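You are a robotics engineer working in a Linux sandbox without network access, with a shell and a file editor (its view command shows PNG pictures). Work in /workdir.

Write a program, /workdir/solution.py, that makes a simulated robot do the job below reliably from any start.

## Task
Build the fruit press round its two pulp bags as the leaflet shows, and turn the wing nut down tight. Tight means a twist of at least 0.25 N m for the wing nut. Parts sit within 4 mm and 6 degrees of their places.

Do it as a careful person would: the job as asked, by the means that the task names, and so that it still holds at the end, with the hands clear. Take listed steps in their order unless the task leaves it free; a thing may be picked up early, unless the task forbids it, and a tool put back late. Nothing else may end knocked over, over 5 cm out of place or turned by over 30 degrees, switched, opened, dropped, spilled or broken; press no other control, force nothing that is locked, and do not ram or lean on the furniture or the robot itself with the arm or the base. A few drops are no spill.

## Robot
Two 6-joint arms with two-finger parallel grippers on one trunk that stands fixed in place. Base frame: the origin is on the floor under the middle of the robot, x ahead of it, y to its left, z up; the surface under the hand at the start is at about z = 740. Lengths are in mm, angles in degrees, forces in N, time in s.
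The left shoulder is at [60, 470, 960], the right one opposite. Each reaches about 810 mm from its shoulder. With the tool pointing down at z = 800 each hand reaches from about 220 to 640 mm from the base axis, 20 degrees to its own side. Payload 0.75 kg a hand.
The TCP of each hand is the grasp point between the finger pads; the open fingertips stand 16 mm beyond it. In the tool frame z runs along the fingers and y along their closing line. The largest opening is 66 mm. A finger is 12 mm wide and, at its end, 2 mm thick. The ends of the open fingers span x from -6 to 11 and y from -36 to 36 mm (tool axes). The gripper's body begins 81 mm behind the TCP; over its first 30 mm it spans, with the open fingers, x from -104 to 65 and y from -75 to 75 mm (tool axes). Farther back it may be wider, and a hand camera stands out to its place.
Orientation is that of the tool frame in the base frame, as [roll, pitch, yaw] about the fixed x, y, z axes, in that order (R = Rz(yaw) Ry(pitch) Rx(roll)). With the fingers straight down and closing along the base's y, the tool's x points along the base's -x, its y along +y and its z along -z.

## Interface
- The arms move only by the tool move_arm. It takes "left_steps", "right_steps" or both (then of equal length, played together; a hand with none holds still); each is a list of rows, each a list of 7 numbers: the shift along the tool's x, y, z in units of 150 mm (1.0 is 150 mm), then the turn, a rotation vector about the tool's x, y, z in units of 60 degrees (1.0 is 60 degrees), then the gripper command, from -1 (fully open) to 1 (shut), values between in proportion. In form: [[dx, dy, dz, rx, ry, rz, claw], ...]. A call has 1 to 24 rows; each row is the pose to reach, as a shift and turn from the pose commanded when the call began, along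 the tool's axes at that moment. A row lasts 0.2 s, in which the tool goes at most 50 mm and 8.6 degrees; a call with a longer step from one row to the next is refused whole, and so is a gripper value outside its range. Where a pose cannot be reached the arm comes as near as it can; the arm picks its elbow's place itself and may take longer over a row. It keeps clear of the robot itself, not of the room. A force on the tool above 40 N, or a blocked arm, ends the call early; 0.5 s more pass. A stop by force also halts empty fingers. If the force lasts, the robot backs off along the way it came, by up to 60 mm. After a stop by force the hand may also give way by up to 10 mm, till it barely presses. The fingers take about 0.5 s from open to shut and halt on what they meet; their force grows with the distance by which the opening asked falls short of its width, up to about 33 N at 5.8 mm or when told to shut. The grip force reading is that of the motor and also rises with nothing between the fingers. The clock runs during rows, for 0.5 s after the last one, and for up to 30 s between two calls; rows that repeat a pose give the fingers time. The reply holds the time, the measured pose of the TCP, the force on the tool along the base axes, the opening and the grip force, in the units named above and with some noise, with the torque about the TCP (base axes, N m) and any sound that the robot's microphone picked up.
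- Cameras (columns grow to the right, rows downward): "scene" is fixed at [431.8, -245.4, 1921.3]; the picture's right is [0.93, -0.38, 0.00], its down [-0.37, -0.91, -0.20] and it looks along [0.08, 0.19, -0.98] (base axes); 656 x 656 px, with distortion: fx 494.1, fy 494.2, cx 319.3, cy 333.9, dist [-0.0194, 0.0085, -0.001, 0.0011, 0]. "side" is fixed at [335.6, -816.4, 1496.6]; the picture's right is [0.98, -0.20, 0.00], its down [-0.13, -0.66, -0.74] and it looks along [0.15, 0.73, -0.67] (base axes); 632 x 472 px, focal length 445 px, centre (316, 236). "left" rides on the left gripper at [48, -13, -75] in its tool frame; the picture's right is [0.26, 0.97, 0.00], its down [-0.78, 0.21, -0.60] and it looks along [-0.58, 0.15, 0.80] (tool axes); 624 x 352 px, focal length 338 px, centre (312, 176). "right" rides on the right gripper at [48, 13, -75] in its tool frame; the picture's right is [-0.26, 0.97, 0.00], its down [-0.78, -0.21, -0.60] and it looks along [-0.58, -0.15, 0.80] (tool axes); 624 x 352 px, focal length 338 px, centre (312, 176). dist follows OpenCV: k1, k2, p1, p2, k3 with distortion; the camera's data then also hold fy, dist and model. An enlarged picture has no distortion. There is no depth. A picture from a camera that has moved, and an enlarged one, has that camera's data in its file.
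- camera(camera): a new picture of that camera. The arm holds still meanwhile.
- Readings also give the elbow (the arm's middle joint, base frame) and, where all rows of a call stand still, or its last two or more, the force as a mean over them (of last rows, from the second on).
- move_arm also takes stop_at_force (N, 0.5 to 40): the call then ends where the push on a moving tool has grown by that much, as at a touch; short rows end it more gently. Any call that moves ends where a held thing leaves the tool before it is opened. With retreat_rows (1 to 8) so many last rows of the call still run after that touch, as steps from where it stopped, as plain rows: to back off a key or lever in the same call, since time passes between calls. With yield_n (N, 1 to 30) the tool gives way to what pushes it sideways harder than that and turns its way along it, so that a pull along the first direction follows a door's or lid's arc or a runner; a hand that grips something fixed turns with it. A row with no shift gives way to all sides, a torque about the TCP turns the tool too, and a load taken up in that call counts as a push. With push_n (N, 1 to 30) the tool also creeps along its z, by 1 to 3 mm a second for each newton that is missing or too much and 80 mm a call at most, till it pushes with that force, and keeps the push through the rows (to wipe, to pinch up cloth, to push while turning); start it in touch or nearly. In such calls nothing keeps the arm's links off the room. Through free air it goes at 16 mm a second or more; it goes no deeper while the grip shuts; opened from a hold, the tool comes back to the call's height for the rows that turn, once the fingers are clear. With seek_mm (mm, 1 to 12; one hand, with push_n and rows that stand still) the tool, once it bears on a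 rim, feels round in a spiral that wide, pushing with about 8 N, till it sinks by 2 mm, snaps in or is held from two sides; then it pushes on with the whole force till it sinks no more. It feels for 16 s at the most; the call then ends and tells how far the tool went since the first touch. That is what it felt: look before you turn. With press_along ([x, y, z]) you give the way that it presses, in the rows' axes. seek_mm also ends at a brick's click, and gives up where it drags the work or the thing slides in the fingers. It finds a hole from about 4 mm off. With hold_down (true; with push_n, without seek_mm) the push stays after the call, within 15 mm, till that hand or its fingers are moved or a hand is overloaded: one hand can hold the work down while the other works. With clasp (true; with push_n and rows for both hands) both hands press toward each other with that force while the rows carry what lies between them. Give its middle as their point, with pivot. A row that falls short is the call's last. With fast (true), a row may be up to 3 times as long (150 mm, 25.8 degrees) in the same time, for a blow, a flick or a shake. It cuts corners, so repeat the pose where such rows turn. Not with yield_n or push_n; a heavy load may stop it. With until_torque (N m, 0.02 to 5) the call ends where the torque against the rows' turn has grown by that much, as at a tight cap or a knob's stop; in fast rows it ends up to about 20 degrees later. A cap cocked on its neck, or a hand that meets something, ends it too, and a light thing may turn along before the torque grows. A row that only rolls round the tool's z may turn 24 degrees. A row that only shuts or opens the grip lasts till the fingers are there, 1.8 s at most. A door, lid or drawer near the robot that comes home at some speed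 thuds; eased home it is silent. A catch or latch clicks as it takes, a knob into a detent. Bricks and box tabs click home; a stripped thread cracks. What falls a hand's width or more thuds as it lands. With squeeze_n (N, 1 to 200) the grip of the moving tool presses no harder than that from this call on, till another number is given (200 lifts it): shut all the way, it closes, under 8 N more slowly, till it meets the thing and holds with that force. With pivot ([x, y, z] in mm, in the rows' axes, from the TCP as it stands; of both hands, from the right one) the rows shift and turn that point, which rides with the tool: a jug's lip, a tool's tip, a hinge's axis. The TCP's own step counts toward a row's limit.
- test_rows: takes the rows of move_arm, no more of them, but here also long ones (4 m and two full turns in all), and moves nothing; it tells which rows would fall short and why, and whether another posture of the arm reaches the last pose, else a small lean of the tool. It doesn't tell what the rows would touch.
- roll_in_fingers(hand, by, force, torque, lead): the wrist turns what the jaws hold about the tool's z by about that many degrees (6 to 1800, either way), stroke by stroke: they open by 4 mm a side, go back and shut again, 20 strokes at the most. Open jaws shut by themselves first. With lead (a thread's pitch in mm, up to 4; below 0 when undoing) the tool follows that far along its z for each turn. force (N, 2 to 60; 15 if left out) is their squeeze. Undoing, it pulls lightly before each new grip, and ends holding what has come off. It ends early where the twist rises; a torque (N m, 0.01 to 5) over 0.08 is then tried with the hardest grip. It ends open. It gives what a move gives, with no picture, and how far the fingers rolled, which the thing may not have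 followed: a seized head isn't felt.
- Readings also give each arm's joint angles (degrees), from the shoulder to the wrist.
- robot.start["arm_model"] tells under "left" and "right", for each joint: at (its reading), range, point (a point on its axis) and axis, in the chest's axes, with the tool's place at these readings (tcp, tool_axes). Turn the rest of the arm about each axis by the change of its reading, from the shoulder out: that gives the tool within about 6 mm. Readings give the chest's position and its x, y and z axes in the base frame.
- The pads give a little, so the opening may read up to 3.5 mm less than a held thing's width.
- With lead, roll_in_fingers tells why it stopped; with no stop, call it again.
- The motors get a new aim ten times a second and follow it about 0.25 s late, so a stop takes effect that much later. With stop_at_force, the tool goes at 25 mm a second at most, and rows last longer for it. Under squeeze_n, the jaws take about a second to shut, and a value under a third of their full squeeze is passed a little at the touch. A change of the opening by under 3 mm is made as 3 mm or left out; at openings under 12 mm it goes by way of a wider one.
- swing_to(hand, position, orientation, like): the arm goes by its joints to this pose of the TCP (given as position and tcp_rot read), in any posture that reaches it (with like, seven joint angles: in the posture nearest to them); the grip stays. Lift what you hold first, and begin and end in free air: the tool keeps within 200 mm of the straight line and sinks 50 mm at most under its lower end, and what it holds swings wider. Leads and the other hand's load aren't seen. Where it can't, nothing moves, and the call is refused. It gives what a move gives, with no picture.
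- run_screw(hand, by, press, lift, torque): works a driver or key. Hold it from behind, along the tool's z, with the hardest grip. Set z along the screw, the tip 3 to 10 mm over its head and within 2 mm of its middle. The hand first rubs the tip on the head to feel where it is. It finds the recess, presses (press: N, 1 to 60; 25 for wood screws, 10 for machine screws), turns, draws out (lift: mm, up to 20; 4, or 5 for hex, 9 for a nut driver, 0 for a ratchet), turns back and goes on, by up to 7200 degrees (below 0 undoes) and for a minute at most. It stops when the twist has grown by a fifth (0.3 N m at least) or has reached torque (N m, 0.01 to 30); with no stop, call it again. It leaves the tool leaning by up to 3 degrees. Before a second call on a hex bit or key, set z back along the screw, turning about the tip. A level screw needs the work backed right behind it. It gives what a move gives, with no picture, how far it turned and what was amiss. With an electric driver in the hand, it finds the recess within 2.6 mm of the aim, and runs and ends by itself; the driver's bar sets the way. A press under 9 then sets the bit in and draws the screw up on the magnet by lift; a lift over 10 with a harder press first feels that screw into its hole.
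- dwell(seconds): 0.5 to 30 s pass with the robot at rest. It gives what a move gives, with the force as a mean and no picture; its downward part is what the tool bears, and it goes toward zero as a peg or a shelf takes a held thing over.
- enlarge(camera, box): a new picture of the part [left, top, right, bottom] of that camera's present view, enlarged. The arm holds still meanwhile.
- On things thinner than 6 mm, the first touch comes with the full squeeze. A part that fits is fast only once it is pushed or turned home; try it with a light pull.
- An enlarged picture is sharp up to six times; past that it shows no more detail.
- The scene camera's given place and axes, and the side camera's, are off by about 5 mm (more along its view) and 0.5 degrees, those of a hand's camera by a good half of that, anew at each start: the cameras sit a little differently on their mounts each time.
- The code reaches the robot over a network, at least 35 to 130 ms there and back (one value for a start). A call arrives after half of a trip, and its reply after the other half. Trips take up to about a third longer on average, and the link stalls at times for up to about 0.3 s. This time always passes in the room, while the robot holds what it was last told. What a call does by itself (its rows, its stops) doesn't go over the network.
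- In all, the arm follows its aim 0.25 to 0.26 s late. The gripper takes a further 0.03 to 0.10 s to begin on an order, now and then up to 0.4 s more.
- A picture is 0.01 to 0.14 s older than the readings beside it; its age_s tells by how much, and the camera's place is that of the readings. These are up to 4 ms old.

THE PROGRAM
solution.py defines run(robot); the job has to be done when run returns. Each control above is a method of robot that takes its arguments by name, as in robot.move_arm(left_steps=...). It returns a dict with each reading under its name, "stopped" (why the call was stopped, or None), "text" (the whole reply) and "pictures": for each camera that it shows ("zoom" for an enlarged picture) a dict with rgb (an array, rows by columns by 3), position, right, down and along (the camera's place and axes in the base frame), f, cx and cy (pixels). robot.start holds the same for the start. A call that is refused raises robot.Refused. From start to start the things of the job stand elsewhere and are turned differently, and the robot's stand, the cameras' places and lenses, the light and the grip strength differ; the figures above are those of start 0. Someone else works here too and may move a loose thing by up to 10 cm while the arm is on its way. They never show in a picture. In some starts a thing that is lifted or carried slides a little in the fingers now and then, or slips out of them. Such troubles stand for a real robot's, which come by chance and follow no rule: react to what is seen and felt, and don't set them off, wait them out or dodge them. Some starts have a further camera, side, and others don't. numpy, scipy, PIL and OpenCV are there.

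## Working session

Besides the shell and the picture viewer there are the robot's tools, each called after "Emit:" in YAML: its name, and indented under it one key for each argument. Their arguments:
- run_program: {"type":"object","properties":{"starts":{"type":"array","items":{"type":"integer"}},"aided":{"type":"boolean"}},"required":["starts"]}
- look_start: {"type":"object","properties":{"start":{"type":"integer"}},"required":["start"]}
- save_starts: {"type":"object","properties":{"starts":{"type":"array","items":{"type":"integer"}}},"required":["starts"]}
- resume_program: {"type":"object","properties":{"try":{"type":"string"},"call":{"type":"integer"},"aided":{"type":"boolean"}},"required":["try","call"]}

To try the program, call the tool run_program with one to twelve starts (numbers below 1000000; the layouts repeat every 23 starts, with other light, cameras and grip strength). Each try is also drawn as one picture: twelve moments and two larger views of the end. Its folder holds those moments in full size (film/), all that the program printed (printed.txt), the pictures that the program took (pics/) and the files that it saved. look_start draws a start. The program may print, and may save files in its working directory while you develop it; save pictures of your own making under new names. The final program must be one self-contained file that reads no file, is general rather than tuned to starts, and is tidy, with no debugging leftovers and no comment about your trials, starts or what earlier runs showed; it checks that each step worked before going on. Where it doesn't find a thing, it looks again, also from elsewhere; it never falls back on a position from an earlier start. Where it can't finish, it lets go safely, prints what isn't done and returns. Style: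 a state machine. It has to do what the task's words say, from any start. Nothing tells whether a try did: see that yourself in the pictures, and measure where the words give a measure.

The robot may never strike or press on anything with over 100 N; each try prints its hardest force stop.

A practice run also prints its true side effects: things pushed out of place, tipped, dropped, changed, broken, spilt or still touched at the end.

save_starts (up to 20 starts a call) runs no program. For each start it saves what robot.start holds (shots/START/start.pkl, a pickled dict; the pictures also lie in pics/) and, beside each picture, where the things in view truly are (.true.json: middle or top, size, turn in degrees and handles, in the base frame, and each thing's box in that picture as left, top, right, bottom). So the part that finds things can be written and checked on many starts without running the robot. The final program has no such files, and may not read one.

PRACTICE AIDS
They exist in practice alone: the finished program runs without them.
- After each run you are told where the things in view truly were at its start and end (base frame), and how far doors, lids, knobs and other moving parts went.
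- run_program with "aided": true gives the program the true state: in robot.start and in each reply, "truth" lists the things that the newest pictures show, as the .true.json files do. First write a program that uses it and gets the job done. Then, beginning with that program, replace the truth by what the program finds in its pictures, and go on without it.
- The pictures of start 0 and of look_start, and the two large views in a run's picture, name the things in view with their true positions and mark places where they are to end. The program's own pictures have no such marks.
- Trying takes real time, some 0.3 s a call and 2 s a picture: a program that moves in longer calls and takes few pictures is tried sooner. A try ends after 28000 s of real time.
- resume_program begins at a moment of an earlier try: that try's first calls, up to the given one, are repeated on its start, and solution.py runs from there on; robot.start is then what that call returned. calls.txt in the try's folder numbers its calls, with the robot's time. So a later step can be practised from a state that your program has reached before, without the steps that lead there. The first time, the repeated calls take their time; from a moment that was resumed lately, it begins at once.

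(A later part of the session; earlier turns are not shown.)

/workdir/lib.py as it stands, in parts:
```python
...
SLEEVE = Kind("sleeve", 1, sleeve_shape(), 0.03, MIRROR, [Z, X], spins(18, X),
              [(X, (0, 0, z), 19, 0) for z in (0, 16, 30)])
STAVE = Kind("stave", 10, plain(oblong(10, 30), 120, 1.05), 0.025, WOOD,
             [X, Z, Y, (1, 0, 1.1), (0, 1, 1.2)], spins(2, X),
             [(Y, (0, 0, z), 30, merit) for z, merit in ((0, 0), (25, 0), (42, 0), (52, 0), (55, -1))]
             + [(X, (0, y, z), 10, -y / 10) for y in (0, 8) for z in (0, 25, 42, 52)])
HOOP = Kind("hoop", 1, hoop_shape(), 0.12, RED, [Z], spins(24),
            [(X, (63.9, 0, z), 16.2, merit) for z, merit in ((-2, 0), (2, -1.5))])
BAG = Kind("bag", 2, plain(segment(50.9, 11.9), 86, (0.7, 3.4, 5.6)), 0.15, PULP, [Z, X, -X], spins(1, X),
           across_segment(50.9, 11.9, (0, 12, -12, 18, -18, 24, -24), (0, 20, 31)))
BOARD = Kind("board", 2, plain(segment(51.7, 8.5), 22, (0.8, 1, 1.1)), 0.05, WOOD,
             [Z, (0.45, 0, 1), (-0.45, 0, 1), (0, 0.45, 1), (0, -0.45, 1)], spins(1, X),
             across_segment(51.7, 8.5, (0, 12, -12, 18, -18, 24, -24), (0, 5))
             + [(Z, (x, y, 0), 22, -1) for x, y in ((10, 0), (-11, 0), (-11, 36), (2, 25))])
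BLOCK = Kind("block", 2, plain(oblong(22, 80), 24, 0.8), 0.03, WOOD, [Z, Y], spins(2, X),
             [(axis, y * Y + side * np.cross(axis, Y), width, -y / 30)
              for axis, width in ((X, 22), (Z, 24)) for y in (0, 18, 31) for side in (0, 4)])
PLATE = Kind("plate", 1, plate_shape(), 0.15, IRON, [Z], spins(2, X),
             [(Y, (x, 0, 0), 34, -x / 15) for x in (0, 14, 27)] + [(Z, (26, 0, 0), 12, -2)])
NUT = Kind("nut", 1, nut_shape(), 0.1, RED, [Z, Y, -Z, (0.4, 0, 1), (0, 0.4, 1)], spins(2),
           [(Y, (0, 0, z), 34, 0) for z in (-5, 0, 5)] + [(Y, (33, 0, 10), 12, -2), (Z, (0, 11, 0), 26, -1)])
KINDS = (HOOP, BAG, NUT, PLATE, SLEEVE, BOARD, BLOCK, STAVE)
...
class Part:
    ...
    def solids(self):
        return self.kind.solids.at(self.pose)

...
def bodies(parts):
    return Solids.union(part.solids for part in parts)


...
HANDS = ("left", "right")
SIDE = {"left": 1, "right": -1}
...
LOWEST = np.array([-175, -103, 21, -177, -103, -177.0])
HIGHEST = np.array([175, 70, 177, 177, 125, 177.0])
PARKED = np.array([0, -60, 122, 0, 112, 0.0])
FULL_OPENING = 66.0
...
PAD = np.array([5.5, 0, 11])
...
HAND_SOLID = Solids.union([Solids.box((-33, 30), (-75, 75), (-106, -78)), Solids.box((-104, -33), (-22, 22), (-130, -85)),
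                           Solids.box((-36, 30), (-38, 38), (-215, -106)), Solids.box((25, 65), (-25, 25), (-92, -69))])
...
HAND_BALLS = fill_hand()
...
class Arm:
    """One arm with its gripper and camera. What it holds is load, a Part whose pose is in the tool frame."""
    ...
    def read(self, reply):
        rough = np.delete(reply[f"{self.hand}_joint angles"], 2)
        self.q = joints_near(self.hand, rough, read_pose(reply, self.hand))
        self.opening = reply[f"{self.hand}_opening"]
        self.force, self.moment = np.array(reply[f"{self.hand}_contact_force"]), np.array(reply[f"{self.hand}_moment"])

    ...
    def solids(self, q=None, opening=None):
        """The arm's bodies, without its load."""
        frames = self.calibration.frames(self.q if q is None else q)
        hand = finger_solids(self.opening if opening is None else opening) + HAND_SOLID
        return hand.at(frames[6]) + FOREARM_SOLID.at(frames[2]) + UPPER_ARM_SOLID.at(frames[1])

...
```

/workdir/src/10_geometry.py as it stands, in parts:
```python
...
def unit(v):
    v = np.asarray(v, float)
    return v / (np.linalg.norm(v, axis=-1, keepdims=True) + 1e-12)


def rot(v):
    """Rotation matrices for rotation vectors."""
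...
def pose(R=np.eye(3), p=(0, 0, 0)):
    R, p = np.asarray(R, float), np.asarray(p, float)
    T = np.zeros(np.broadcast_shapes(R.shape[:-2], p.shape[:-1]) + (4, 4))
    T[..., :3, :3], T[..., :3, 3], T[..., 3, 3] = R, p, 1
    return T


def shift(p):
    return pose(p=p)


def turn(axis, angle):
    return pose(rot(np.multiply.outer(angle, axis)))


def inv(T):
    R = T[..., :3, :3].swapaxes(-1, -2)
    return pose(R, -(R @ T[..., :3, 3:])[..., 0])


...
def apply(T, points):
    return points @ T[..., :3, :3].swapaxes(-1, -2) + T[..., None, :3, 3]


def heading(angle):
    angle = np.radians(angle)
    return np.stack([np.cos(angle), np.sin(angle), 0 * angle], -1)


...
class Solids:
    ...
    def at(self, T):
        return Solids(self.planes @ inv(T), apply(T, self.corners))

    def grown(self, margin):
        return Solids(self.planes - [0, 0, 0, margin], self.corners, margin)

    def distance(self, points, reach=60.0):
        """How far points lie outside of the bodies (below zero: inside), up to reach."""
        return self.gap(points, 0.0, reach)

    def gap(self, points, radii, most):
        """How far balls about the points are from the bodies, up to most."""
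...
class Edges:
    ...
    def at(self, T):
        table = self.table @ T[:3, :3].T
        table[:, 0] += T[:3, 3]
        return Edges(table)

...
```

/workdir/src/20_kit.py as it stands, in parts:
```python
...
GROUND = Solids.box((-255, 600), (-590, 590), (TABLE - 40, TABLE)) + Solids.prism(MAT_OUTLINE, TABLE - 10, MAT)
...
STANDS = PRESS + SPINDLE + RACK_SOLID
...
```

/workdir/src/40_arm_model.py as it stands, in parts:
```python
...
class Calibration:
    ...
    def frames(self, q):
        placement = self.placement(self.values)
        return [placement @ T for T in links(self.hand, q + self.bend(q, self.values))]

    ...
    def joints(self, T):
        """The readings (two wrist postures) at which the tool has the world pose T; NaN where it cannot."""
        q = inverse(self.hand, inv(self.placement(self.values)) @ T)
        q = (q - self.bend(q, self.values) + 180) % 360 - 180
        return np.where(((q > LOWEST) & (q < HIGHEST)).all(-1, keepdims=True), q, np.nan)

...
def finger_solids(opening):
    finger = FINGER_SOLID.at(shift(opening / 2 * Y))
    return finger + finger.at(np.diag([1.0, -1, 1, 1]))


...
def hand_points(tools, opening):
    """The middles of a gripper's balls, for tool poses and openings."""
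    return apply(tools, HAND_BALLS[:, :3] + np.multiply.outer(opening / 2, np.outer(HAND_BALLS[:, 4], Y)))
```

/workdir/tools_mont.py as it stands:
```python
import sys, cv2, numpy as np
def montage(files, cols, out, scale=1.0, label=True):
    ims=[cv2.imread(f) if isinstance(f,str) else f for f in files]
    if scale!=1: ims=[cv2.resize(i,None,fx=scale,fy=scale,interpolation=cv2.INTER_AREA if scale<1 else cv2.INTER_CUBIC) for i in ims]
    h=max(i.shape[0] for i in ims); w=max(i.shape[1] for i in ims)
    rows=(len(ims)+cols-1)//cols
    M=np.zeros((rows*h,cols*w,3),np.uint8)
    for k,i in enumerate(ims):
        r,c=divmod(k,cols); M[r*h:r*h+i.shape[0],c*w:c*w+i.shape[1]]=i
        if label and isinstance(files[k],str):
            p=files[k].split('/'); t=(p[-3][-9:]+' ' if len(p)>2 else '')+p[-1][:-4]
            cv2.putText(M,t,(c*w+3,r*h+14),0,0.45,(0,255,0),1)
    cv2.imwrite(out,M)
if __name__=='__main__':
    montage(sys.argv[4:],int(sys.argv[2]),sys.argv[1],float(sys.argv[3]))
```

```bash
cd /workdir; cat > src/50_planner.py <<'E'


# ---------------------------------------------------------------- planning moves

STAND_OFF, LET_GO = 5.0, 2.5
AROUND = heading(np.arange(0, 360, 18))


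def comfort(q):
    """Zero for an easy posture, less near a straight elbow or wrist or a joint's end, -inf for none."""
    elbow, wrist = q[..., 2], np.abs(q[..., 4])
    spare = np.minimum(q - LOWEST, HIGHEST - q).min(-1)
    strain = np.maximum(45 - elbow, 0) / 7 + np.maximum(30 - wrist, 0) / 5 + np.maximum(15 - spare, 0) / 5
    return np.where((spare > 5) & (wrist > 12), -strain, -np.inf)


def postures(arm, tools):
    """The joint angles along short tool paths (path, stop) in both wrist postures, and each path's comfort."""
    q = arm.calibration.joints(tools)
    return q, np.where((np.abs(np.diff(q, axis=1)) > 50).any((1, 3)), -np.inf, comfort(q).min(1))


def hand_room(tools, openings, obstacles, most=5.0):
    """How far a gripper is from the obstacles; its fingertips may brush the ground."""
    points = hand_points(tools, openings)
    ground = GROUND.gap(points, HAND_BALLS[:, 3], most).min(-1)
    return np.minimum(obstacles.gap(points, HAND_BALLS[:, 3], most).min(-1), 4 + 2 * ground)


def appraise(arm, tools, openings, obstacles):
    """A score for each short tool path (path, stop), with the joint angles at its first stop."""
    q, ease = postures(arm, tools)
    ease = ease - 0.002 * np.abs(np.nan_to_num(q[:, 0] - arm.q)).max(-1)
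    openings, room = np.broadcast_to(openings, tools.shape[:2]), np.where(np.isfinite(ease).any(1), 5.0, 0.0)
    for stop in range(tools.shape[1]):
        live = room > 0
        room[live] = np.minimum(room[live], hand_room(tools[live, stop], openings[live, stop], obstacles))
    return np.where(room > 0, ease.max(1) + room, -np.inf), q[np.arange(len(q)), 0, ease.argmax(1)]


def ranked(scores, most):
    """The indices of the best finite scores."""
    order = np.argsort(-scores)[:most]
    return order[np.isfinite(scores[order])]


class Way:
    """A way out of a tight spot: two shifts from it, and the joint angles at the spot and after each shift."""

    def __init__(self, shifts, q, score):
        self.shifts, self.q, self.score = shifts, q, score

    def outward(self, tool):
        return shift(self.shifts) @ tool


def way_out(arm, tool, q, opening, obstacles, liked, load=None, length=70.0):
    """The roomiest Way from a tool pose, in one of the liked directions if they are free; None if there is none."""
    posture, obstacles = int(q[4] < 0), obstacles + GROUND
    points, radii = hand_points(tool, opening), HAND_BALLS[:, 3]
    if load:
        points = np.vstack([points, apply(tool @ load.pose, load.kind.dots)])
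        radii = np.append(radii, np.zeros(len(load.kind.dots)))
    sunk = np.minimum(obstacles.gap(points, radii, 0), 0)
    straight = [[length / 2 * way, length * way] for way in unit([*liked, *(AROUND + 0.3 * Z), *(AROUND + 1.3 * Z)])]
    bent = [[far * way + 2 * Z, (far + 10) * way + 0.8 * length * Z] for far in (28, 65) for way in AROUND]
    for shifts in (np.array(straight[:len(liked)]), np.array(straight[len(liked):] + bent)):
        first, last = shifts[:, :1], shifts[:, 1:]
        stops = np.hstack([first * [[0.15], [0.4], [0.7], [1]], first + (last - first) * [[0.3], [0.65], [1]]])
        angles, ease = postures(arm, shift(np.hstack([0 * first, stops])) @ tool)
        live = np.nonzero(np.isfinite(ease[:, posture]))[0]
        for stop in (1, 3):
            live = live[(obstacles.gap(points + stops[live, stop, None], radii, 0) - sunk).min(-1) > -1]
        gaps = (obstacles.gap(points + stops[live][:, :, None], radii, 25) - sunk).min(-1)
        wanted = 1 + 0.3 * np.linalg.norm(stops[live], axis=2)
        scores = 4 * (np.minimum(gaps / wanted, 1).mean(1) - 1) + 0.3 * ease[live, posture] - 0.01 * np.arange(len(live))
        for i in ranked(np.where((gaps.min(1) > -1) & (gaps[:, -1] > 12), scores, -np.inf), 1):
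            return Way(shifts[live[i]], angles[live[i], [0, 4, 7], posture], scores[i])
    return None


def passable(arm, corners, obstacles):
    """Whether the arm stays clear between postures; near the ends it may be as close as it is there."""
    q = np.vstack([np.linspace(a, b, int(np.abs(b - a).max() / 3) + 2) for a, b in zip(corners, corners[1:])])
    room = arm.room(q, obstacles)
    gone = np.append(0, np.cumsum(np.abs(np.diff(q, axis=0)) @ [8, 8, 6, 2, 3, 1]))
    return (room >= np.minimum(28, np.minimum(room[0] + 0.08 * gone, room[-1] + 0.08 * (gone[-1] - gone)) - 3)).all()


def route(arm, goal, obstacles):
    """Postures through which the arm can swing to the readings goal; None if none are found."""
    start, lift, random = arm.q, np.array([0, -1, 0, 0, 0, 0.0]), np.random.default_rng(0)
    middle = (start + goal) / 2
    detours = [[]] + [[q + up * lift] for up in (8, 16, 28) for q in (start, goal, middle)]
    detours += [[start + a * lift, goal + b * lift] for a, b in ((8, 8), (16, 16), (6, 20), (20, 6), (28, 28))]
    detours += [[start + up * lift, middle + 25 * lift + random.normal(size=6) * [18, 12, 18, 25, 25, 25], goal + up * lift]
                for up in (8, 16, 3) * 14]
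    for vias in detours:
        if all(((q > LOWEST) & (q < HIGHEST)).all() for q in vias) and passable(arm, [start, *vias, goal], obstacles):
            return [*vias, goal]
    return None


def viewpoint(arm, eyes, target, worth, obstacles):
    """The readings for the best place of the arm's camera to look at a target; worth rates the eyes."""
    along = unit(target - eyes)
    right = unit(np.cross(along, Z + 0.01 * X))
    cameras = pose(np.stack([right, np.cross(along, right), along], -1), eyes)
    q = arm.calibration.joints(cameras[:, None] @ turn(Z, np.arange(0, 360, 20)) @ inv(arm.calibration.mount))
    scores = comfort(q) - 0.01 * np.abs(np.nan_to_num(q - arm.q)).max(-1) - 2 * (q[..., 2] < 36)
    for eye, usable in enumerate(np.isfinite(scores).any((1, 2))):
        scores[eye] += worth(eyes[eye]) if usable else 0
    best = q.reshape(-1, 6)[ranked(scores.ravel(), 400)]
    for some in np.array_split(best, 10):
        for q in some[arm.room(some, obstacles + GROUND) > 24]:
            return q
    return None


# ---------------------------------------------------------------- planning grasps

class Grasps:
    """The tool's poses in a part's frame that take hold of it: poses[twin, grasp], with widths and merits."""

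    def __init__(self, kind):
        rows = [(pose(np.column_stack([np.cross(axis, np.roll(axis, 1)), axis, np.roll(axis, 1)]), middle)
                 @ turn(Y, lean) @ turn(Z, flip) @ shift(-PAD - shallow * Z), width, merit - shallow / 2)
                for axis, middle, width, merit in kind.pinches
                for lean in range(0, 360, 10) for flip in (0, 180) for shallow in (0, 3)]
        poses, widths, merits = map(np.array, zip(*rows))
        key = np.einsum("tgij,ij->tg", kind.twins[:, None] @ poses, np.sqrt(np.arange(2, 18)).reshape(4, 4)).min(0)
        keep = np.isin(np.arange(len(key)), np.unique(key.round(4), return_index=True)[1])
        keep &= kind.solids.gap(hand_points(poses, widths + 2 * STAND_OFF), HAND_BALLS[:, 3], 1).min(1) > 0
        keep &= kind.solids.distance(hand_points(poses, widths), 1).min(1) > -1.5
        self.poses, self.widths, self.merits = kind.twins[:, None] @ poses[keep], widths[keep], merits[keep]

    @staticmethod
    @functools.cache
    def of(kind):
        return Grasps(kind)


class Job:
    """A place for a part. entry: how high above it the part is still free. drops: the heights above it
    at which the part may be let go, with their merits. play: how far off it may be aimed."""

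    def __init__(self, kind, goal, entry, drops, play):
        self.kind, self.goal, self.entry, self.drops, self.play = kind, goal, entry, drops, play

    @property
    def poised(self):
        return self.entry + 4

    def appraise(self, arm, goals, grasps, widths, drop, obstacles):
        """Scores and joint angles for setting the part to goals with grasps, letting go at the height drop."""
        heights = [drop, self.poised, (drop + self.poised) / 2][:2 + (self.poised - drop > 40)]
        tools = shift(np.outer(heights, Z)) @ (goals @ grasps)[:, None]
        openings = np.reshape(widths, (-1, 1)) + 2 * LET_GO * (np.arange(len(heights)) == 0)
        return appraise(arm, tools, openings, obstacles)

    def values(self, arm, obstacles):
        """How good each of the kind's grasps is for this job."""
        grasps = Grasps.of(self.kind)
        twins, count = grasps.poses.shape[:2]
        values = np.full(twins * count, -np.inf)
        for drop, merit in self.drops:
            left = values < merit + 3
            scores = self.appraise(arm, self.goal, grasps.poses.reshape(-1, 4, 4)[left],
                                   np.tile(grasps.widths, twins)[left], drop, obstacles)[0]
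            values[left] = np.maximum(values[left], scores + merit)
        return values.reshape(twins, count).max(0) + grasps.merits


class Taking:
    """How an arm takes a part: the grasp (tool in the part's frame), its width, and the way in."""

    def __init__(self, arm, part, grasp, width, way, score):
        self.arm, self.part, self.grasp, self.width, self.way, self.score = arm, part, grasp, width, way, score


class Putting:
    """How an arm sets a part down: the goal, the height of letting go, and the ways in and out."""

    def __init__(self, goal, drop, way_in, way_back, score):
        self.goal, self.drop, self.way_in, self.way_back, self.score = goal, drop, way_in, way_back, score


def backward(tool):
    """The directions in which open fingers best come and go; the first keeps the work in the camera's view."""
    return [0.35 * tool[:3, 0] - tool[:3, 2], -tool[:3, 2], Z]


def plan_taking(arm, part, grasp, width, q, score, obstacles):
    tool = part.pose @ grasp
    way = way_out(arm, tool, q, width + 2 * STAND_OFF, obstacles + part.solids, backward(tool))
    return way and Taking(arm, part, grasp, width, way, score + way.score)


def plan_putting(arm, load, width, job, obstacles):
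    """The best Putting for a load as it is held; None if there is none."""
    goals, options = job.goal @ load.kind.twins, []
    for drop, merit in job.drops:
        scores, q = job.appraise(arm, goals, inv(load.pose), width, drop, obstacles)
        options += [(scores[i] + merit, goals[i], drop, q[i]) for i in ranked(scores, 3)]
    for score, goal, drop, q in sorted(options, key=lambda option: -option[0])[:5]:
        low, high = shift([drop * Z, job.poised * Z]) @ goal @ inv(load.pose)
        way_in = way_out(arm, high, q, width, obstacles, [Z], load)
        way_back = way_in and way_out(arm, low, q, width + 2 * LET_GO, obstacles + load.kind.solids.at(goal), backward(low))
        if way_back:
            return Putting(goal, drop, way_in, way_back, score + way_in.score)
    return None


def plan_passing(giver, load, width, taker, values, obstacles):
    """Where a giver holds its load for the taker (readings), and the taker's Taking; None if there is no way."""
    grasps = Grasps.of(load.kind)
    twin, index = np.nonzero(np.broadcast_to(values > values.max() - 6, grasps.poses.shape[:2]))
    tools, openings = load.pose @ grasps.poses[twin, index], grasps.widths[index] + 2 * STAND_OFF
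    hand, room = finger_solids(width + 2 * STAND_OFF) + HAND_SOLID, np.full(len(tools), 8.0)
    for back, away in ((0, 0), (25, 0), (0, 25), (60, 0), (0, 60)):
        live = room > 2
        points = hand_points(shift(away * Z) @ tools[live] @ shift(-back * Z), openings[live])
        room[live] = np.minimum(room[live], hand.gap(points, HAND_BALLS[:, 3], 8).min(1))
    worth = np.where(room > 2, values[index] + 0.6 * room - 2 * tools[:, 2, 2], -np.inf)

    spots = apply(giver.calibration.base, np.array(list(itertools.product((330, 380), (-70, 0, 70), (920, 1000)))))
    turns = (turn(Z, -SIDE[giver.hand] * np.arange(-20, 141, 20))[:, None, None]
             @ turn(Y, np.arange(60, 181, 20))[:, None] @ turn(Z, np.arange(0, 360, 30))).reshape(-1, 4, 4)
    holds = shift(np.resize(spots, (len(turns) + 1, 3))[np.random.default_rng(0).permutation(len(turns))]) @ turns
    holds = holds @ shift(-load.middle)
    q_giver, ease = postures(giver, holds[:, None] @ shift([0 * Z, -60 * Z]))
    ease = ease - 0.006 * np.abs(np.nan_to_num(q_giver[:, 0] - giver.q)).max(-1)
    good = ranked(ease.max(1), len(holds))
    good = good[(hand_room(holds[good], width, obstacles, 25) > 24)
                & (obstacles.distance(apply(holds[good] @ load.pose, load.kind.outline), 30).min(1) > 25)]
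    holds, q_giver, ease = holds[good], q_giver[good, 0, ease[good].argmax(1)], ease[good].max(1)

    for i in ranked(worth, 40)[::4]:
        scores, q_taker = appraise(taker, holds[:, None] @ tools[i] @ shift([0 * Z, -60 * Z]), openings[i], obstacles.grown(15))
        scores = scores + ease - 0.002 * holds[:, 2, 3]
        for k in ranked(scores, 3):
            part = Part(load.kind, holds[k] @ load.pose)
            taking = plan_taking(taker, part, grasps.poses[twin[i], index[i]], grasps.widths[index[i]], q_taker[k],
                                 values[index[i]], obstacles + giver.solids(q_giver[k], width))
            if taking:
                return q_giver[k], taking
    return None


def pinned(part, obstacles):
    """Whether something lies on a part or stands over it."""
    points = apply(part.pose, part.kind.dots)
    sunk = np.minimum(obstacles.distance(points, 0), 0)
    return (obstacles.distance(points + 9 * Z, 0) - sunk).min() < -2


def plan_picking(arms, parts, job, surroundings, passing=5.0):
    """The best Taking of one of the parts that lets the job be done, if need be by way of the other hand.

    surroundings(part) gives the obstacles without that part.
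    """
    grasps, options = Grasps.of(job.kind), []
    values = {arm: job.values(arm, surroundings(None)) for arm in arms}
    for part, (arm, other) in itertools.product(parts, (arms, arms[::-1])):
        obstacles = surroundings(part)
        tools = (part.pose @ grasps.poses).reshape(-1, 1, 4, 4) @ shift([0 * Z, -25 * Z])
        scores, q = appraise(arm, tools, np.tile(grasps.widths + 2 * STAND_OFF, len(grasps.poses))[:, None], obstacles)
        scores = scores.reshape(grasps.poses.shape[:2]) + 3 * min(part.quality, 0.7) - 10 * pinned(part, obstacles)
        twins, q = scores.argmax(0), q.reshape(scores.shape + (6,))
        for taker, total in ((None, values[arm]), (other, grasps.merits + values[other].max() - passing)):
            total = total + scores.max(0)
            options += [(total[i], arm, part, grasps.poses[twins[i], i], grasps.widths[i], q[twins[i], i], taker)
                        for i in ranked(total, 18)[::3]]
    for score, arm, part, grasp, width, q, taker in sorted(options, key=lambda option: -option[0])[:30]:
        obstacles, load = surroundings(part), Part(part.kind, inv(grasp))
        taking = plan_taking(arm, part, grasp, width, q, score, obstacles)
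        if taking and way_out(arm, part.pose @ grasp, q, width, obstacles, [Z], load) and (
                plan_passing(arm, load, width, taker, values[taker], obstacles) if taker
                else plan_putting(arm, load, width, job, obstacles)):
            taking.passed = taker is not None
            return taking
    return None
E
cat > src/55_leaflet.py <<'E'


# ---------------------------------------------------------------- the leaflet

def about_spindle(angle, radius, height):
    return turn(Z, angle) @ shift((radius, 0, height))


SLOT_RADIUS = 59.6
LEAFLET = [
    Job(SLEEVE, about_spindle(0, 0, 859), 163, [(3, 0), (25, -1.5), (50, -4)], 0.8),
    *(Job(STAVE, about_spindle(angle, SLOT_RADIUS, 855), 24, [(2, 0), (10, -1), (14, -3)], 0.6)
      for angle in (18, -18, 54, -54, 90, -90, 126, -126, 162, -162)),
    Job(HOOP, about_spindle(0, 0, 910), 14, [(0, 0)], 0.8),
    *(Job(BAG, about_spindle(angle, 31.4, 862), 101, [(28, 0), (36, -1), (48, -3)], 1.0) for angle in (0, 180)),
    *(Job(BOARD, about_spindle(angle, 30.6, 916), 15, [(1, 0), (5, -1), (9, -2)], 1.0) for angle in (90, -90)),
    *(Job(BLOCK, about_spindle(angle, 21.5, 939), 2, [(0, 0)], 1.0) for angle in (0, 180)),
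    Job(PLATE, about_spindle(0, 0, 957), 31, [(0, 0), (6, -1)], 0.8),
    Job(NUT, about_spindle(0, 0, 992), 3, [(0, 0)], 0.6),
]
E
cat > tmp/p1.py <<'E'
from dv import *
import sys
K={k.name:k for k in KINDS}
class R: pass
def setup(l):
    o=pickle.load(open('/workdir/tmp/data.pkl','rb'))[l]; r=R(); r.start=dev.start(l)
    arms=[Arm(r,h) for h in HANDS]
    for a in arms: c=o['hands'][a.hand][2]; a.calibration.base=c.base; a.calibration.values=c.values; a.q=PARKED.copy()
    loose=[Part(K[n],T,q) for n,T,q in pickle.load(open(f'tmp/parts{l}.pkl','rb')) if q>.5]
    return arms,loose
def one(l):
    arms,loose=setup(l); built=[]; out=f'{l}:'; t=time.process_time()
    for job in LEAFLET:
        parts=[p for p in loose if p.kind is job.kind]
        sur=lambda but:STANDS+bodies(p for p in loose+built if p is not but)
        tk=plan_picking(arms,parts,job,sur) if parts else None
        if tk: loose.remove(tk.part); out+=f' {job.kind.name[:2]}{tk.arm.hand[0].upper()}{">"*tk.passed}{tk.score:.0f}'
        else: out+=f' {job.kind.name[:2]}'+('-FAIL' if parts else '?')+(''.join(a.hand[0] for a in arms if np.isfinite(job.values(a,sur(None))).any()) if parts else '')
        built.append(Part(job.kind,job.goal))
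    return out+f' {time.process_time()-t:.0f}s'
if __name__=='__main__':
    for k in KINDS: t=time.process_time(); print(k.name,Grasps.of(k).poses.shape[:2],round(time.process_time()-t,2),end='; ')
    print()
    from multiprocessing import Pool
    for o in Pool(2).imap(one,list(map(int,sys.argv[1:])) or range(23)): print(o)
E
time ./py tmp/p1.py 0 1 3 13
```

```text
hoop (24, 128) 0.06; bag (2, 2038) 0.64; nut (2, 405) 0.14; plate (4, 252) 0.11; sleeve (36, 180) 0.09; board (2, 1837) 0.5; block (4, 1077) 0.33; stave (4, 893) 0.35; 
0: slR8 stL12 stL>7 stR>5 stL>7 stL8 stL>7 stL8 stL>5 st-FAILlr st-FAILlr hoL7 baR6 baR7 boR6 boR>0 blR10 blR10 plR9 nuR7 26s
1: slR8 stL12 stL>5 stR>5 stL>7 stL8 stL>7 stL8 stL>2 st-FAILlr st-FAILlr hoL7 ba-FAILl ba-FAILlr boR>2 bo-FAILlr blL10 blR6 plR>6 nuR9 25s
3: slL9 stL12 stL>6 stL>-6 stL>6 stL8 stL>6 stL8 stL>1 st-FAILlr st-FAILlr hoL8 baR4 baR>-0 boR>2 boR>2 blR8 blR11 plR>7 nuR>7 24s
13: slL9 stL11 st-FAILl stL11 stL>6 stL8 stL>4 stL8 stL>0 stL5 st? hoL7 baR>2 ba-FAILlr boR>2 boR>1 blL6 blR>6 plL10 nuR>7 25s
real	0m54.417s
user	1m42.600s
sys	0m0.687s
```

```bash
cd /workdir; cat > tmp/p2.py <<'E'
import sys; sys.path.insert(0,'/workdir/tmp')
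from p1 import *
import lib
l,n=int(sys.argv[1]),int(sys.argv[2])
arms,loose=setup(l); built=[Part(j.kind,j.goal) for j in LEAFLET[:n]]; job=LEAFLET[n]
sur=lambda but:STANDS+bodies(p for p in loose+built if p is not but)
G=Grasps.of(job.kind)
for a in arms:
    v=job.values(a,sur(None)); print(a.hand,np.isfinite(v).sum())
    for i in ranked(v,24)[::3]:
        g=G.poses[0,i]; load=Part(job.kind,inv(g)); p=plan_putting(a,load,G.widths[i],job,sur(None))
        T=p and p.goal@g
        print(f'  {v[i]:.1f} w{G.widths[i]:.0f} at',apply(g,PAD[None])[0].round(),'z',g[:3,2].round(2),p and (round(p.score,1),p.drop,T[:3,2].round(2),p.way_in.q[0].round(),p.way_in.shifts[1].round()))
E
./py tmp/p2.py 0 9; ./py tmp/p2.py 1 12;  ./py tmp/p2.py 13 2
```

```text
left 160
  4.0 w10 at [ 0.  8. 52.] z [ 0.    0.64 -0.77] (np.float64(4.7), 2, array([-0.2 , -0.61, -0.77]), array([ 39.,  48.,  45.,  38.,  73., -84.]), array([-54.,  39.,  20.]))
  3.0 w10 at [ 0.  8. 52.] z [ 0.    0.87 -0.5 ] (np.float64(3.8), 10, array([-0.27, -0.82, -0.5 ]), array([  35.,   47.,   59.,   63.,   67., -105.]), array([-54.,  39.,  20.]))
  2.7 w10 at [ 0.  8. 52.] z [ 0.    0.5  -0.87] (np.float64(3.2), 2, array([-0.15, -0.48, -0.87]), array([ 41.,  51.,  36.,  27.,  79., 103.]), array([-54.,  39.,  20.]))
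  2.3 w10 at [ 0.  2. 54.] z [ 0.   -0.77 -0.64] (np.float64(3.8), 10, array([-0.24, -0.73, -0.64]), array([ 36.,  46.,  55.,  51.,  69., -95.]), array([-54.,  39.,  20.]))
  2.0 w10 at [ 0.  0. 42.] z [ 0.   -0.64 -0.77] (np.float64(2.0), 10, array([-0.2 , -0.61, -0.77]), array([ 39.,  48.,  48.,  39.,  71., -87.]), array([-54.,  39.,  20.]))
  1.7 w30 at [ 0.  0. 55.] z [ 0.64  0.   -0.77] (np.float64(2.7), 10, array([ 0.61, -0.2 , -0.77]), array([ 58.,  35.,  69., -34.,  47.,  47.]), array([-54.,  39.,  20.]))
  1.5 w30 at [ 0.  0. 52.] z [ 0.87  0.   -0.5 ] (np.float64(1.5), 10, array([ 0.82, -0.27, -0.5 ]), array([ 61.,  32.,  86., -76.,  37.,  89.]), array([-54.,  39.,  20.]))
  1.4 w10 at [ 0.  2. 55.] z [ 0.   -0.5  -0.87] (np.float64(2.6), 10, array([-0.15, -0.48, -0.87]), array([ 40.,  50.,  39.,  28.,  79., 101.]), array([-54.,  39.,  20.]))
right 201
  4.8 w10 at [ 0.  0. 52.] z [ 0.   -0.64 -0.77] (np.float64(4.8), 2, array([ 0.2 ,  0.61, -0.77]), array([ 43.,  32.,  73.,  29.,  42., -44.]), array([-54.,  39.,  20.]))
  4.7 w10 at [ 0.  0. 52.] z [ 0.   -0.64 -0.77] (np.float64(4.7), 2, array([ 0.2 ,  0.61, -0.77]), array([ 42.,  31.,  76.,  31.,  40., 133.]), array([-54.,  39.,  20.]))
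  4.7 w10 at [ 0.  0. 52.] z [ 0.   -0.34 -0.94] (np.float64(4.7), 2, array([ 0.11,  0.33, -0.94]), array([ 46.,  43.,  48.,  10.,  71., 152.]), array([-54.,  39.,  20.]))
  4.0 w10 at [ 0.  8. 52.] z [ 0.   -0.64 -0.77] (np.float64(4.8), 2, array([ 0.2 ,  0.61, -0.77]), array([ 42.,  31.,  76.,  30.,  41., -46.]), array([-54.,  39.,  20.]))
  4.0 w10 at [ 0.  8. 42.] z [ 0.   -0.5  -0.87] (np.float64(4.8), 2, array([ 0.15,  0.48, -0.87]), array([ 44.,  36.,  64.,  18.,  54., -35.]), array([-54.,  39.,  20.]))
  4.0 w10 at [ 0.  8. 52.] z [ 0.   -0.34 -0.94] (np.float64(4.8), 2, array([ 0.11,  0.33, -0.94]), array([ 46.,  44.,  46.,  10.,  72., -27.]), array([-54.,  39.,  20.]))
  3.9 w10 at [ 0.  8. 42.] z [ 0.   -0.34 -0.94] (np.float64(4.7), 2, array([ 0.11,  0.33, -0.94]), array([ 45.,  41.,  54.,  11.,  68., 151.]), array([-54.,  39.,  20.]))
  3.7 w10 at [ 0.  0. 42.] z [ 0.   -0.64 -0.77] (np.float64(3.7), 10, array([ 0.2 ,  0.61, -0.77]), array([ 42.,  32.,  77.,  31.,  39., 132.]), array([-54.,  39.,  20.]))
left 51
  -0.7 w37 at [-1. 18. 31.] z [ 0.   -0.98 -0.17] (np.float64(0.5), 48, array([ 0.  , -0.98, -0.17]), array([ 22.,  56.,  41.,  81.,  66., -90.]), array([21., 64., 20.]))
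  -1.3 w37 at [-1. 18. 31.] z [ 0.   -0.94 -0.34] (np.float64(-0.3), 48, array([ 0.  , -0.94, -0.34]), array([23., 56., 36., 68., 67., 99.]), array([21., 64., 20.]))
  -2.0 w35 at [-2. 27. 32.] z [ 0.   -0.98 -0.17] (np.float64(1.4), 36, array([ 0.  , -0.98, -0.17]), array([ 21.,  54.,  44.,  81.,  67., -92.]), array([21., 64., 20.]))
  -2.1 w37 at [-1. 18. 31.] z [ 0.   -0.94 -0.34] (np.float64(-1.5), 48, array([ 0.  , -0.94, -0.34]), array([ 23.,  57.,  33.,  67.,  68., -78.]), array([21., 64., 20.]))
  -2.5 w37 at [-1. 21. 32.] z [ 0.   -0.94 -0.34] (np.float64(-0.1), 48, array([ 0.  , -0.94, -0.34]), array([22., 56., 37., 68., 67., 99.]), array([21., 64., 20.]))
  -2.8 w35 at [-2. 24. 20.] z [ 0.   -0.94 -0.34] (np.float64(-1.2), 48, array([ 0.  , -0.94, -0.34]), array([ 23.,  55.,  38.,  68.,  67., -82.]), array([21., 64., 20.]))
  -3.1 w35 at [-2. 27. 31.] z [ 0. -1.  0.] (np.float64(0.4), 48, array([ 0., -1.,  0.]), array([  21.,   56.,   48.,   94.,   69., -101.]), array([21., 64., 20.]))
  -3.2 w37 at [-1. 21. 21.] z [ 0.   -0.94 -0.34] (np.float64(-0.9), 48, array([ 0.  , -0.94, -0.34]), array([ 23.,  56.,  36.,  68.,  67., -80.]), array([21., 64., 20.]))
right 0
left 11
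  -1.2 w30 at [ 0.  0. 55.] z [ 0.98  0.   -0.17] None
  -3.2 w30 at [-3.  0. 56.] z [ 0.94  0.   -0.34] None
  -4.2 w30 at [-3.  0. 53.] z [ 0.98  0.   -0.17] None
  -5.5 w30 at [-3.  0. 55.] z [1. 0. 0.] None
right 0
```

```bash
cd /workdir; ./py - <<'E'
s=open('src/50_planner.py').read()
s=s.replace('''    straight = [[length / 2 * way, length * way] for way in unit([*liked, *(AROUND + 0.3 * Z), *(AROUND + 1.3 * Z)])]
    bent = [[far * way + 2 * Z, (far + 10) * way + 0.8 * length * Z] for far in (28, 65) for way in AROUND]
    for shifts in (np.array(straight[:len(liked)]), np.array(straight[len(liked):] + bent)):
''','''    first_choice = [[35 * way, 70 * way] for way in unit(liked)]
    others = [[50 * way, 115 * way] for way in unit([*liked, *(AROUND[::2] + 3 * Z)])]
    others += [[35 * way, 70 * way] for way in unit([*(AROUND + 0.3 * Z), *(AROUND + 1.3 * Z)])]
    others += [[far * way + 2 * Z, (far + 10) * way + 56 * Z] for far in (28, 65) for way in AROUND]
    for shifts in (np.array(first_choice), np.array(others)):
''').replace(", load=None, length=70.0):",", load=None):").replace(" - 0.01 * np.arange(len(live))"," - 0.2 * live / len(shifts)")
open('src/50_planner.py','w').write(s)
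s=open('tmp/p1.py').read()
s=s.replace("        built.append(","        if not tk and parts and job.kind is STAVE and len(parts)<3: out+=str([(p.middle.round().tolist(),round(p.quality,2)) for p in parts]).replace('np.float64','')\n        built.append(")
open('tmp/p1.py','w').write(s)
E
./py tmp/p2.py 13 2; time ./py tmp/p1.py 0 1 3 13
```

```text
left 11
  -1.2 w30 at [ 0.  0. 55.] z [ 0.98  0.   -0.17] (np.float64(-2.0), 14, array([ 0.94, -0.3 , -0.17]), array([  43.,   44.,   78., -128.,   31.,  133.]), array([-36.,   0., 109.]))
  -3.2 w30 at [-3.  0. 56.] z [ 0.94  0.   -0.34] (np.float64(-2.7), 14, array([ 0.89, -0.29, -0.34]), array([ 43.,  41.,  74., -99.,  23., 105.]), array([-29., -21., 109.]))
  -4.2 w30 at [-3.  0. 53.] z [ 0.98  0.   -0.17] (np.float64(-4.5), 14, array([ 0.94, -0.3 , -0.17]), array([  43.,   44.,   79., -129.,   32.,  134.]), array([-36.,   0., 109.]))
  -5.5 w30 at [-3.  0. 55.] z [1. 0. 0.] (np.float64(-4.9), 14, array([ 0.95, -0.31,  0.  ]), array([  43.,   47.,   80., -142.,   43.,  146.]), array([-36.,   0., 109.]))
right 0
hoop (24, 128) 0.06; bag (2, 2038) 0.62; nut (2, 405) 0.14; plate (4, 252) 0.11; sleeve (36, 180) 0.09; board (2, 1837) 0.44; block (4, 1077) 0.28; stave (4, 893) 0.31; 
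0: slR8 stL11 stL>7 stR>5 stL>7 stL8 stL>7 stL8 stL>5 st-FAILlr[([110.0, 184.0, 757.0], (0.8)), ([124.0, 426.0, 751.0], (0.56))] st-FAILlr[([110.0, 184.0, 757.0], (0.8)), ([124.0, 426.0, 751.0], (0.56))] hoL7 baR6 baR7 boR6 boR>0 blR10 blR10 plR8 nuR7 24s
1: slR8 stL11 stL6 stR>5 stL>7 stL8 stL>7 stL8 stL>2 st-FAILlr[([110.0, 144.0, 757.0], (0.76))] st-FAILlr[([110.0, 144.0, 757.0], (0.76))] hoL7 ba-FAILl ba-FAILlr boR>2 bo-FAILlr blL10 blR6 plR>6 nuR9 22s
3: slL9 stL11 stL>6 stL>-6 stL>6 stL8 stL>6 stL8 stL>1 st-FAILlr[([17.0, 513.0, 744.0], (0.7))] st-FAILlr[([17.0, 513.0, 744.0], (0.7))] hoL8 baR4 baR>-0 boR>2 boR>2 blR8 blR10 plR>7 nuR>7 23s
13: slL9 stL11 stL5 st-FAILl stL>6 stL8 stL>4 stL8 stL>0 stL5 st? hoL7 baR>2 ba-FAILlr boR>2 boR>1 blL6 blR>6 plL10 nuR>7 20s
real	0m48.191s
user	1m31.653s
sys	0m0.525s
```

```bash
cd /workdir; cat > tmp/p3.py <<'E'
import sys; sys.path.insert(0,'/workdir/tmp')
from p1 import *
l,n=int(sys.argv[1]),int(sys.argv[2]); at=np.array(eval(sys.argv[3]))
arms,loose=setup(l); built=[Part(j.kind,j.goal) for j in LEAFLET[:n]]; job=LEAFLET[n]
part=min((p for p in loose if p.kind is job.kind),key=lambda p:np.linalg.norm(p.middle[:2]-at)); loose=[p for p in loose if p is part or p.kind not in [j.kind for j in LEAFLET[:n+1]]]
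sur=lambda but:STANDS+bodies(p for p in loose+built if p is not but)
G=Grasps.of(job.kind); print(part.pose[:3].round(2),'lowest',part.points[:,2].min())
for a,o in (arms,arms[::-1]):
    tools=(part.pose@G.poses).reshape(-1,1,4,4)@shift([0*Z,-25*Z]); W=np.tile(G.widths,len(G.poses)); ob=sur(part)
    q,e=postures(a,tools); ok=np.isfinite(e).any(1); 
    sc,q=appraise(a,tools,W[:,None]+10,ob); print(a.hand,'ik',ok.sum(),'free',np.isfinite(sc).sum())
    if ok.any() and not np.isfinite(sc).any():
        P=hand_points(tools[ok,0],W[ok]+10); g=GROUND.gap(P,HAND_BALLS[:,3],5).min(1); r=ob.gap(P,HAND_BALLS[:,3],5).min(1); k=np.argsort(-np.minimum(r,4+2*g))[:5]; print(np.c_[g,r,W[ok],tools[ok,0,:3,2]][k])
    vo=job.values(o,sur(None))
    for i in ranked(sc,18)[::3]:
        g=G.poses.reshape(-1,4,4)[i]; load=Part(job.kind,inv(g)); T=tools[i,0]
        print(f'  {sc[i]:.1f} w{W[i]:.0f}',apply(g,PAD[None])[0].round(),T[:3,2].round(2),q[i].round(),'in',bool(plan_taking(a,part,g,W[i],q[i],0,ob)),'lift',bool(way_out(a,T,q[i],W[i],ob,[Z],load)),'put',bool(plan_putting(a,load,W[i],job,ob)),'pass',bool(np.isfinite(vo).any() and plan_passing(a,load,W[i],o,vo,ob)))
E
./py tmp/p3.py 0 9 110,184; ./py tmp/p3.py 0 9 124,426;  ./py tmp/p3.py 3 9 17,513; ./py tmp/p3.py 1 12 107,-205
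```

```text
[[ -0.04  -1.     0.03 109.66]
 [ -0.    -0.03  -1.   184.06]
 [  1.    -0.04  -0.   757.1 ]] lowest 751.3520852884653
left ik 49 free 0
[[ 0.31 -1.02 30.    0.05 -0.34 -0.94]
 [-2.51 -1.4  30.    0.05 -0.34 -0.94]
 [-0.37 -2.36 30.    0.05 -0.5  -0.87]
 [ 0.28 -2.4  30.    0.05 -0.34 -0.94]
 [-0.88 -2.84 30.    0.05 -0.64 -0.77]]
right ik 0 free 0
[[  0.17  -0.97   0.19 124.42]
 [  0.05  -0.18  -0.98 425.67]
 [  0.98   0.17   0.02 751.08]] lowest 742.2926667261967
left ik 664 free 0
[[-30.86 -32.32  10.     0.92   0.35  -0.17]
 [-30.87 -33.08  10.     0.92   0.35  -0.17]
 [-30.97 -32.22  10.     0.92   0.35  -0.17]
 [-30.97 -30.    10.     0.92   0.35  -0.17]
 [-30.97 -36.96  10.     0.92   0.35  -0.17]]
right ik 0 free 0
[[ -0.2   -0.96   0.18  17.03]
 [ -0.05  -0.17  -0.98 513.15]
 [  0.98  -0.21  -0.01 743.64]] lowest 735.04751520829
left ik 433 free 0
[[-2.63  5.   30.    0.2   0.05 -0.98]
 [-2.63  5.   30.    0.2   0.05 -0.98]
 [-2.67  5.   30.    0.2   0.05 -0.98]
 [-2.67  5.   30.    0.2   0.05 -0.98]
 [-2.82  5.   30.    0.2   0.05 -0.98]]
right ik 0 free 0
[[  -0.65    0.76   -0.01  107.17]
 [  -0.76   -0.65    0.   -206.1 ]
 [  -0.01    0.01    1.    796.54]] lowest 753.1934576847873
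left ik 0 free 0
right ik 0 free 0
```

```bash
cd /workdir; ./py - <<'E'
s=open('src/50_planner.py').read()
a=s.index('class Taking'); b=s.index('class Putting')
s=s[:a]+'''class Taking:
    """How an arm takes a part: the tool in the part's frame as it comes (approach) and once the jaws have
    squared the part (grasp), the opening before and the width after, and the way in."""

    def __init__(self, arm, part, approach, grasp, opening, width, q, score):
        self.arm, self.part, self.approach, self.grasp = arm, part, approach, grasp
        self.opening, self.width, self.q, self.score = opening, width, q, score
        self.way = None

    @property
    def tool(self):
        return self.part.pose @ self.approach

    def find_way(self, obstacles):
        self.way = way_out(self.arm, self.tool, self.q, self.opening, obstacles + self.part.solids, backward(self.tool))
        return self.way is not None


'''+s[b:]
a=s.index('def plan_taking'); b=s.index('def plan_putting')
s=s[:a]+s[b:]
a=s.index('            part = Part(load.kind, holds[k]'); b=s.index('    return None\n\n\ndef pinned')
s=s[:a]+'''            grasp = grasps.poses[twin[i], index[i]]
            taking = Taking(taker, Part(load.kind, holds[k] @ load.pose), grasp, grasp, openings[i],
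                            grasps.widths[index[i]], q_taker[k], values[index[i]])
            if taking.find_way(obstacles + giver.solids(q_giver[k], width)):
                return q_giver[k], taking
'''+s[b:]
a=s.index('def plan_picking')
s=s[:a]+'''def pick_options(arm, part, obstacles, yaw, lean, stand_off):
    """For each grasp of a part, the best way to come at it: score, tool pose, twin, opening and joint angles.

    The hand comes turned about the vertical by yaw, and leaning toward its shoulder by lean.
    """
    grasps, skew = Grasps.of(part.kind), np.hypot(yaw, lean)
    tools = part.pose @ grasps.poses
    if skew:
        outward = part.middle - arm.calibration.frames(arm.q)[0][:3, 3]
        pinches = tools @ shift(PAD)
        pinches[..., :3, :3] = rot(lean * unit(np.cross(outward, Z))) @ rot(yaw * Z) @ pinches[..., :3, :3]
        tools, obstacles = pinches @ shift(-PAD), obstacles + part.solids
    openings = np.minimum(grasps.widths + 2 * stand_off + 0.5 * skew, FULL_OPENING)
    scores, q = appraise(arm, tools.reshape(-1, 1, 4, 4) @ shift([0 * Z, -25 * Z]),
                         np.tile(openings, len(tools))[:, None], obstacles)
    best = scores.reshape(tools.shape[:2]).argmax(0), np.arange(len(openings))
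    return (scores.reshape(tools.shape[:2])[best] - 0.12 * abs(yaw) - 0.2 * lean, tools[best], grasps.poses[best],
            openings, q.reshape(tools.shape[:2] + (6,))[best])


SQUARE = [(0, 0, STAND_OFF)]
ASKEW = [(0, 0, 3)] + [(yaw, lean, 3) for yaw in (0, -13, 13, -26, 26) for lean in (0, 12, 24) if yaw or lean]


def plan_picking(arms, parts, job, values, surroundings, styles):
    """The best Taking of one of the parts that lets the job be done, if need be by way of the other hand.

    values[arm] rates the grasps for the job; surroundings(part) gives the obstacles without that part.
    """
    grasps, options = Grasps.of(job.kind), []
    for part, (arm, other), style in itertools.product(parts, (arms, arms[::-1]), styles):
        if np.linalg.norm(part.middle - arm.calibration.frames(arm.q)[0][:3, 3]) > 830:
            continue
        obstacles = surroundings(part)
        scores, tools, squared, openings, q = pick_options(arm, part, obstacles, *style)
        scores = scores + 3 * min(part.quality, 0.7) - 10 * pinned(part, obstacles)
        for taker, total in ((None, scores + values[arm]), (other, scores + grasps.merits + values[other].max() - PASSING)):
            options += [(Taking(arm, part, inv(part.pose) @ tools[i], squared[i], openings[i], grasps.widths[i], q[i],
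                                total[i]), taker) for i in ranked(total, 18)[::3]]
    for taking, taker in sorted(options, key=lambda option: -option[0].score)[:30]:
        arm, obstacles, load = taking.arm, surroundings(taking.part), Part(job.kind, inv(taking.grasp))
        if (taking.find_way(obstacles)
                and way_out(arm, taking.tool, taking.q, taking.width, obstacles, [Z], Part(job.kind, inv(taking.approach)))
                and (plan_passing(arm, load, taking.width, taker, values[taker], obstacles) if taker
                     else plan_putting(arm, load, taking.width, job, obstacles))):
            taking.passed = taker is not None
            return taking
    return None
'''
s=s.replace("STAND_OFF, LET_GO = 5.0, 2.5","STAND_OFF, LET_GO, PASSING = 5.0, 2.5, 5.0")
open('src/50_planner.py','w').write(s)
s=open('tmp/p1.py').read()
s=s.replace("        tk=plan_picking(arms,parts,job,sur) if parts else None\n","""        V={a:job.values(a,sur(None)) for a in arms}; tk=None
        for tag,st,su in (('',SQUARE,sur),('~',ASKEW,sur),('!',ASKEW[:1],lambda but:sur(but).grown(-3))):
            if parts and not tk: tk=plan_picking(arms,parts,job,V,su,st); tg=tag
""").replace('{">"*tk.passed}','{tg}{">"*tk.passed}')
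s=s.replace("    return arms,loose","    for p in loose: p.pose=shift(max(0,-GROUND.distance(p.points,5).min()-1)*Z)@p.pose\n    return arms,loose")
open('tmp/p1.py','w').write(s)
E
time ./py tmp/p1.py
```

```text
hoop (24, 128) 0.06; bag (2, 2038) 0.58; nut (2, 405) 0.13; plate (4, 252) 0.1; sleeve (36, 180) 0.08; board (2, 1837) 0.45; block (4, 1077) 0.29; stave (4, 893) 0.32; 
0: slR8 stL12 stL>7 stR>5 stL>7 stL8 stL>7 stL8 stL>5 stL~4 stL~>-3 hoL8 baR7 baR7 boR6 boR>0 blR11 blR11 plR9 nuR7 25s
1: slR9 stL12 stL6 stR>5 stL>7 stL8 stL>7 stL8 stL>2 st-FAILlr[([110.0, 144.0, 757.0], (0.76))] st-FAILlr[([110.0, 144.0, 757.0], (0.76))] hoL8 baR~>-6 ba-FAILlr boR>2 boR~>-2 blL10 blR8 plR>6 nuR10 28s
2: slR8 stL12 stL>7 stR>4 stL>7 stL8 stL>6 stL8 stL>5 stL~-0 st? hoL8 baR7 ba? boR6 boR7 blR11 blR11 plR9 nuR12 20s
3: slL9 stL12 stL>6 stL>-6 stL>7 stL8 stL>7 stL8 stL>2 stL8 st? hoL8 baR5 baR>1 boR>2 boR>2 blR9 blR11 plR>7 nuR>7 19s
4: slR9 stL12 stL>7 stL9 stL>5 stL8 stL>5 stL5 stL~6 stL~>-1 st? hoL8 baR~>-2 ba-FAILlr boR7 boR7 blR11 blR11 plR9 nuR12 32s
5: slR9 stR11 stL>7 stR>7 stL>7 stL>7 stL>7 stL8 stL>6 st? st? hoL5 ba-FAILr baR7 boR7 boR6 blR11 blR11 plR9 nuR12 22s
6: slR9 stL12 stR12 stL12 stR8 stL12 stR9 stL8 stL>7 stL8 stL>2 hoL8 baR5 baR7 boR6 boR7 blR11 blR10 plR9 nuR12 23s
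7: slR9 stL>5 stL>6 stR>5 stL>5 stL8 stL>5 stL~2 stL>1 stL~1 st? hoL8 baR7 ba-FAILlr boR7 boR6 blR11 blR11 plR11 nuR12 23s
8: slL9 stL12 stL>6 stL12 stL>6 stL8 stL>5 stL6 st-FAILlr[([99.0, -133.0, 758.0], (0.79))] st-FAILlr[([99.0, -133.0, 758.0], (0.79))] st-FAILlr[([99.0, -133.0, 758.0], (0.79))] hoL8 baR>2 baR>3 boR>2 boR4 blL9 blR10 plR>7 nuR>7 23s
9: slR9 stL11 stL>7 stL11 stL>7 stL8 stR8 stL8 stL>6 stL8 st? hoL8 baR5 ba? boR5 boR7 blR10 blR10 plR10 nuR11 18s
10: slR9 stL12 stL>7 stR>7 stL>6 stL8 stL>5 stL8 stL>5 stL7 stL>4 hoL8 baR>2 ba-FAILlr boR2 boR7 blR11 blR11 plR12 nuR12 20s
11: slR9 stL12 stL>7 stL12 stL>7 stL8 stL>6 stL8 stR-2 st? st? hoL8 baR6 baR5 boR6 boR7 blR11 blR11 plR11 nuR12 20s
12: slR9 stL12 stL>7 stL12 stL>7 stL11 stR6 stL8 stL>5 stR-2 st? hoL8 baR4 baR7 boR>2 boR6 blR11 blR11 plR10 nuR12 19s
13: slL9 stL12 stL5 stL12 stL>6 stL8 stL>4 stL8 stL>2 st? st? hoL8 baR>2 baR~1 boR>2 boR>2 blL6 blR>6 plL10 nuR>7 16s
14: slL9 stL11 stL>6 stR>3 stL>7 stL8 stL>5 stL8 stL>1 stL2 st-FAILlr[([135.0, 348.0, 746.0], (0.73))] hoL8 baR>2 baR>1 boR>2 boR5 blL11 blR11 plR>7 nuR>7 21s
15: slR9 stL12 stL>7 stL>-2 stL>5 stL8 stL>4 stL5 stL>3 st-FAILlr[([20.0, 131.0, 757.0], (0.85))] st-FAILlr[([20.0, 131.0, 757.0], (0.85))] hoL8 baR7 baR7 boR4 boR7 blR11 blR11 plR9 nuR12 24s
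16: slR9 stR11 stL>5 stR>5 stL>5 stL6 stL>4 stL-2 stL~>-0 st? st? hoL8 baR7 ba-FAILlr boR7 boR7 blR11 blR10 plR12 nuR12 17s
17: slR9 stL12 stL>7 stL11 stL>7 stL8 stR8 stL8 stR8 stL!8 st? hoL8 baR7 ba? boR6 boR6 blR11 blR11 plR10 nuR12 22s
18: slR9 stL12 stL>7 stR>5 stL>5 stL8 stL>5 stL~>-12 st-FAILlr[([76.0, 101.0, 763.0], (0.56))] st-FAILlr[([76.0, 101.0, 763.0], (0.56))] st-FAILlr[([76.0, 101.0, 763.0], (0.56))] hoL8 baR6 ba? boR6 boR7 blR11 blR10 plR8 nuR12 25s
19: slR8 stL12 stR10 stL12 stL>7 stL12 stL>7 stL8 stL>5 stL8 stL>5 hoL8 baR>2 ba-FAILlr boR6 boR5 blR11 blR11 plR11 nuR12 22s
20: slR9 stL12 stL>6 stL11 stL>7 stL11 stL>5 stL8 stR2 stL8 st? hoL7 baR>1 baR>2 boR>2 boR6 blL11 blR9 plR>6 nuR>7 16s
21: slL9 stL11 stL>6 stR>2 stL>7 stL8 stL>7 stL8 stL>3 stL7 stL5 hoL8 baR~>-2 baR~>-4 boR>2 boR4 blL11 blR10 plR>7 nuR>7 21s
22: slL9 stL12 stL>6 stR>3 stL>6 stL8 stL>5 st? st? st? st? hoL8 baR>2 baR>2 boR>2 boR6 blR10 blR10 plL9 nuR>7 14s
real	4m11.084s
user	8m9.532s
sys	0m2.829s
```

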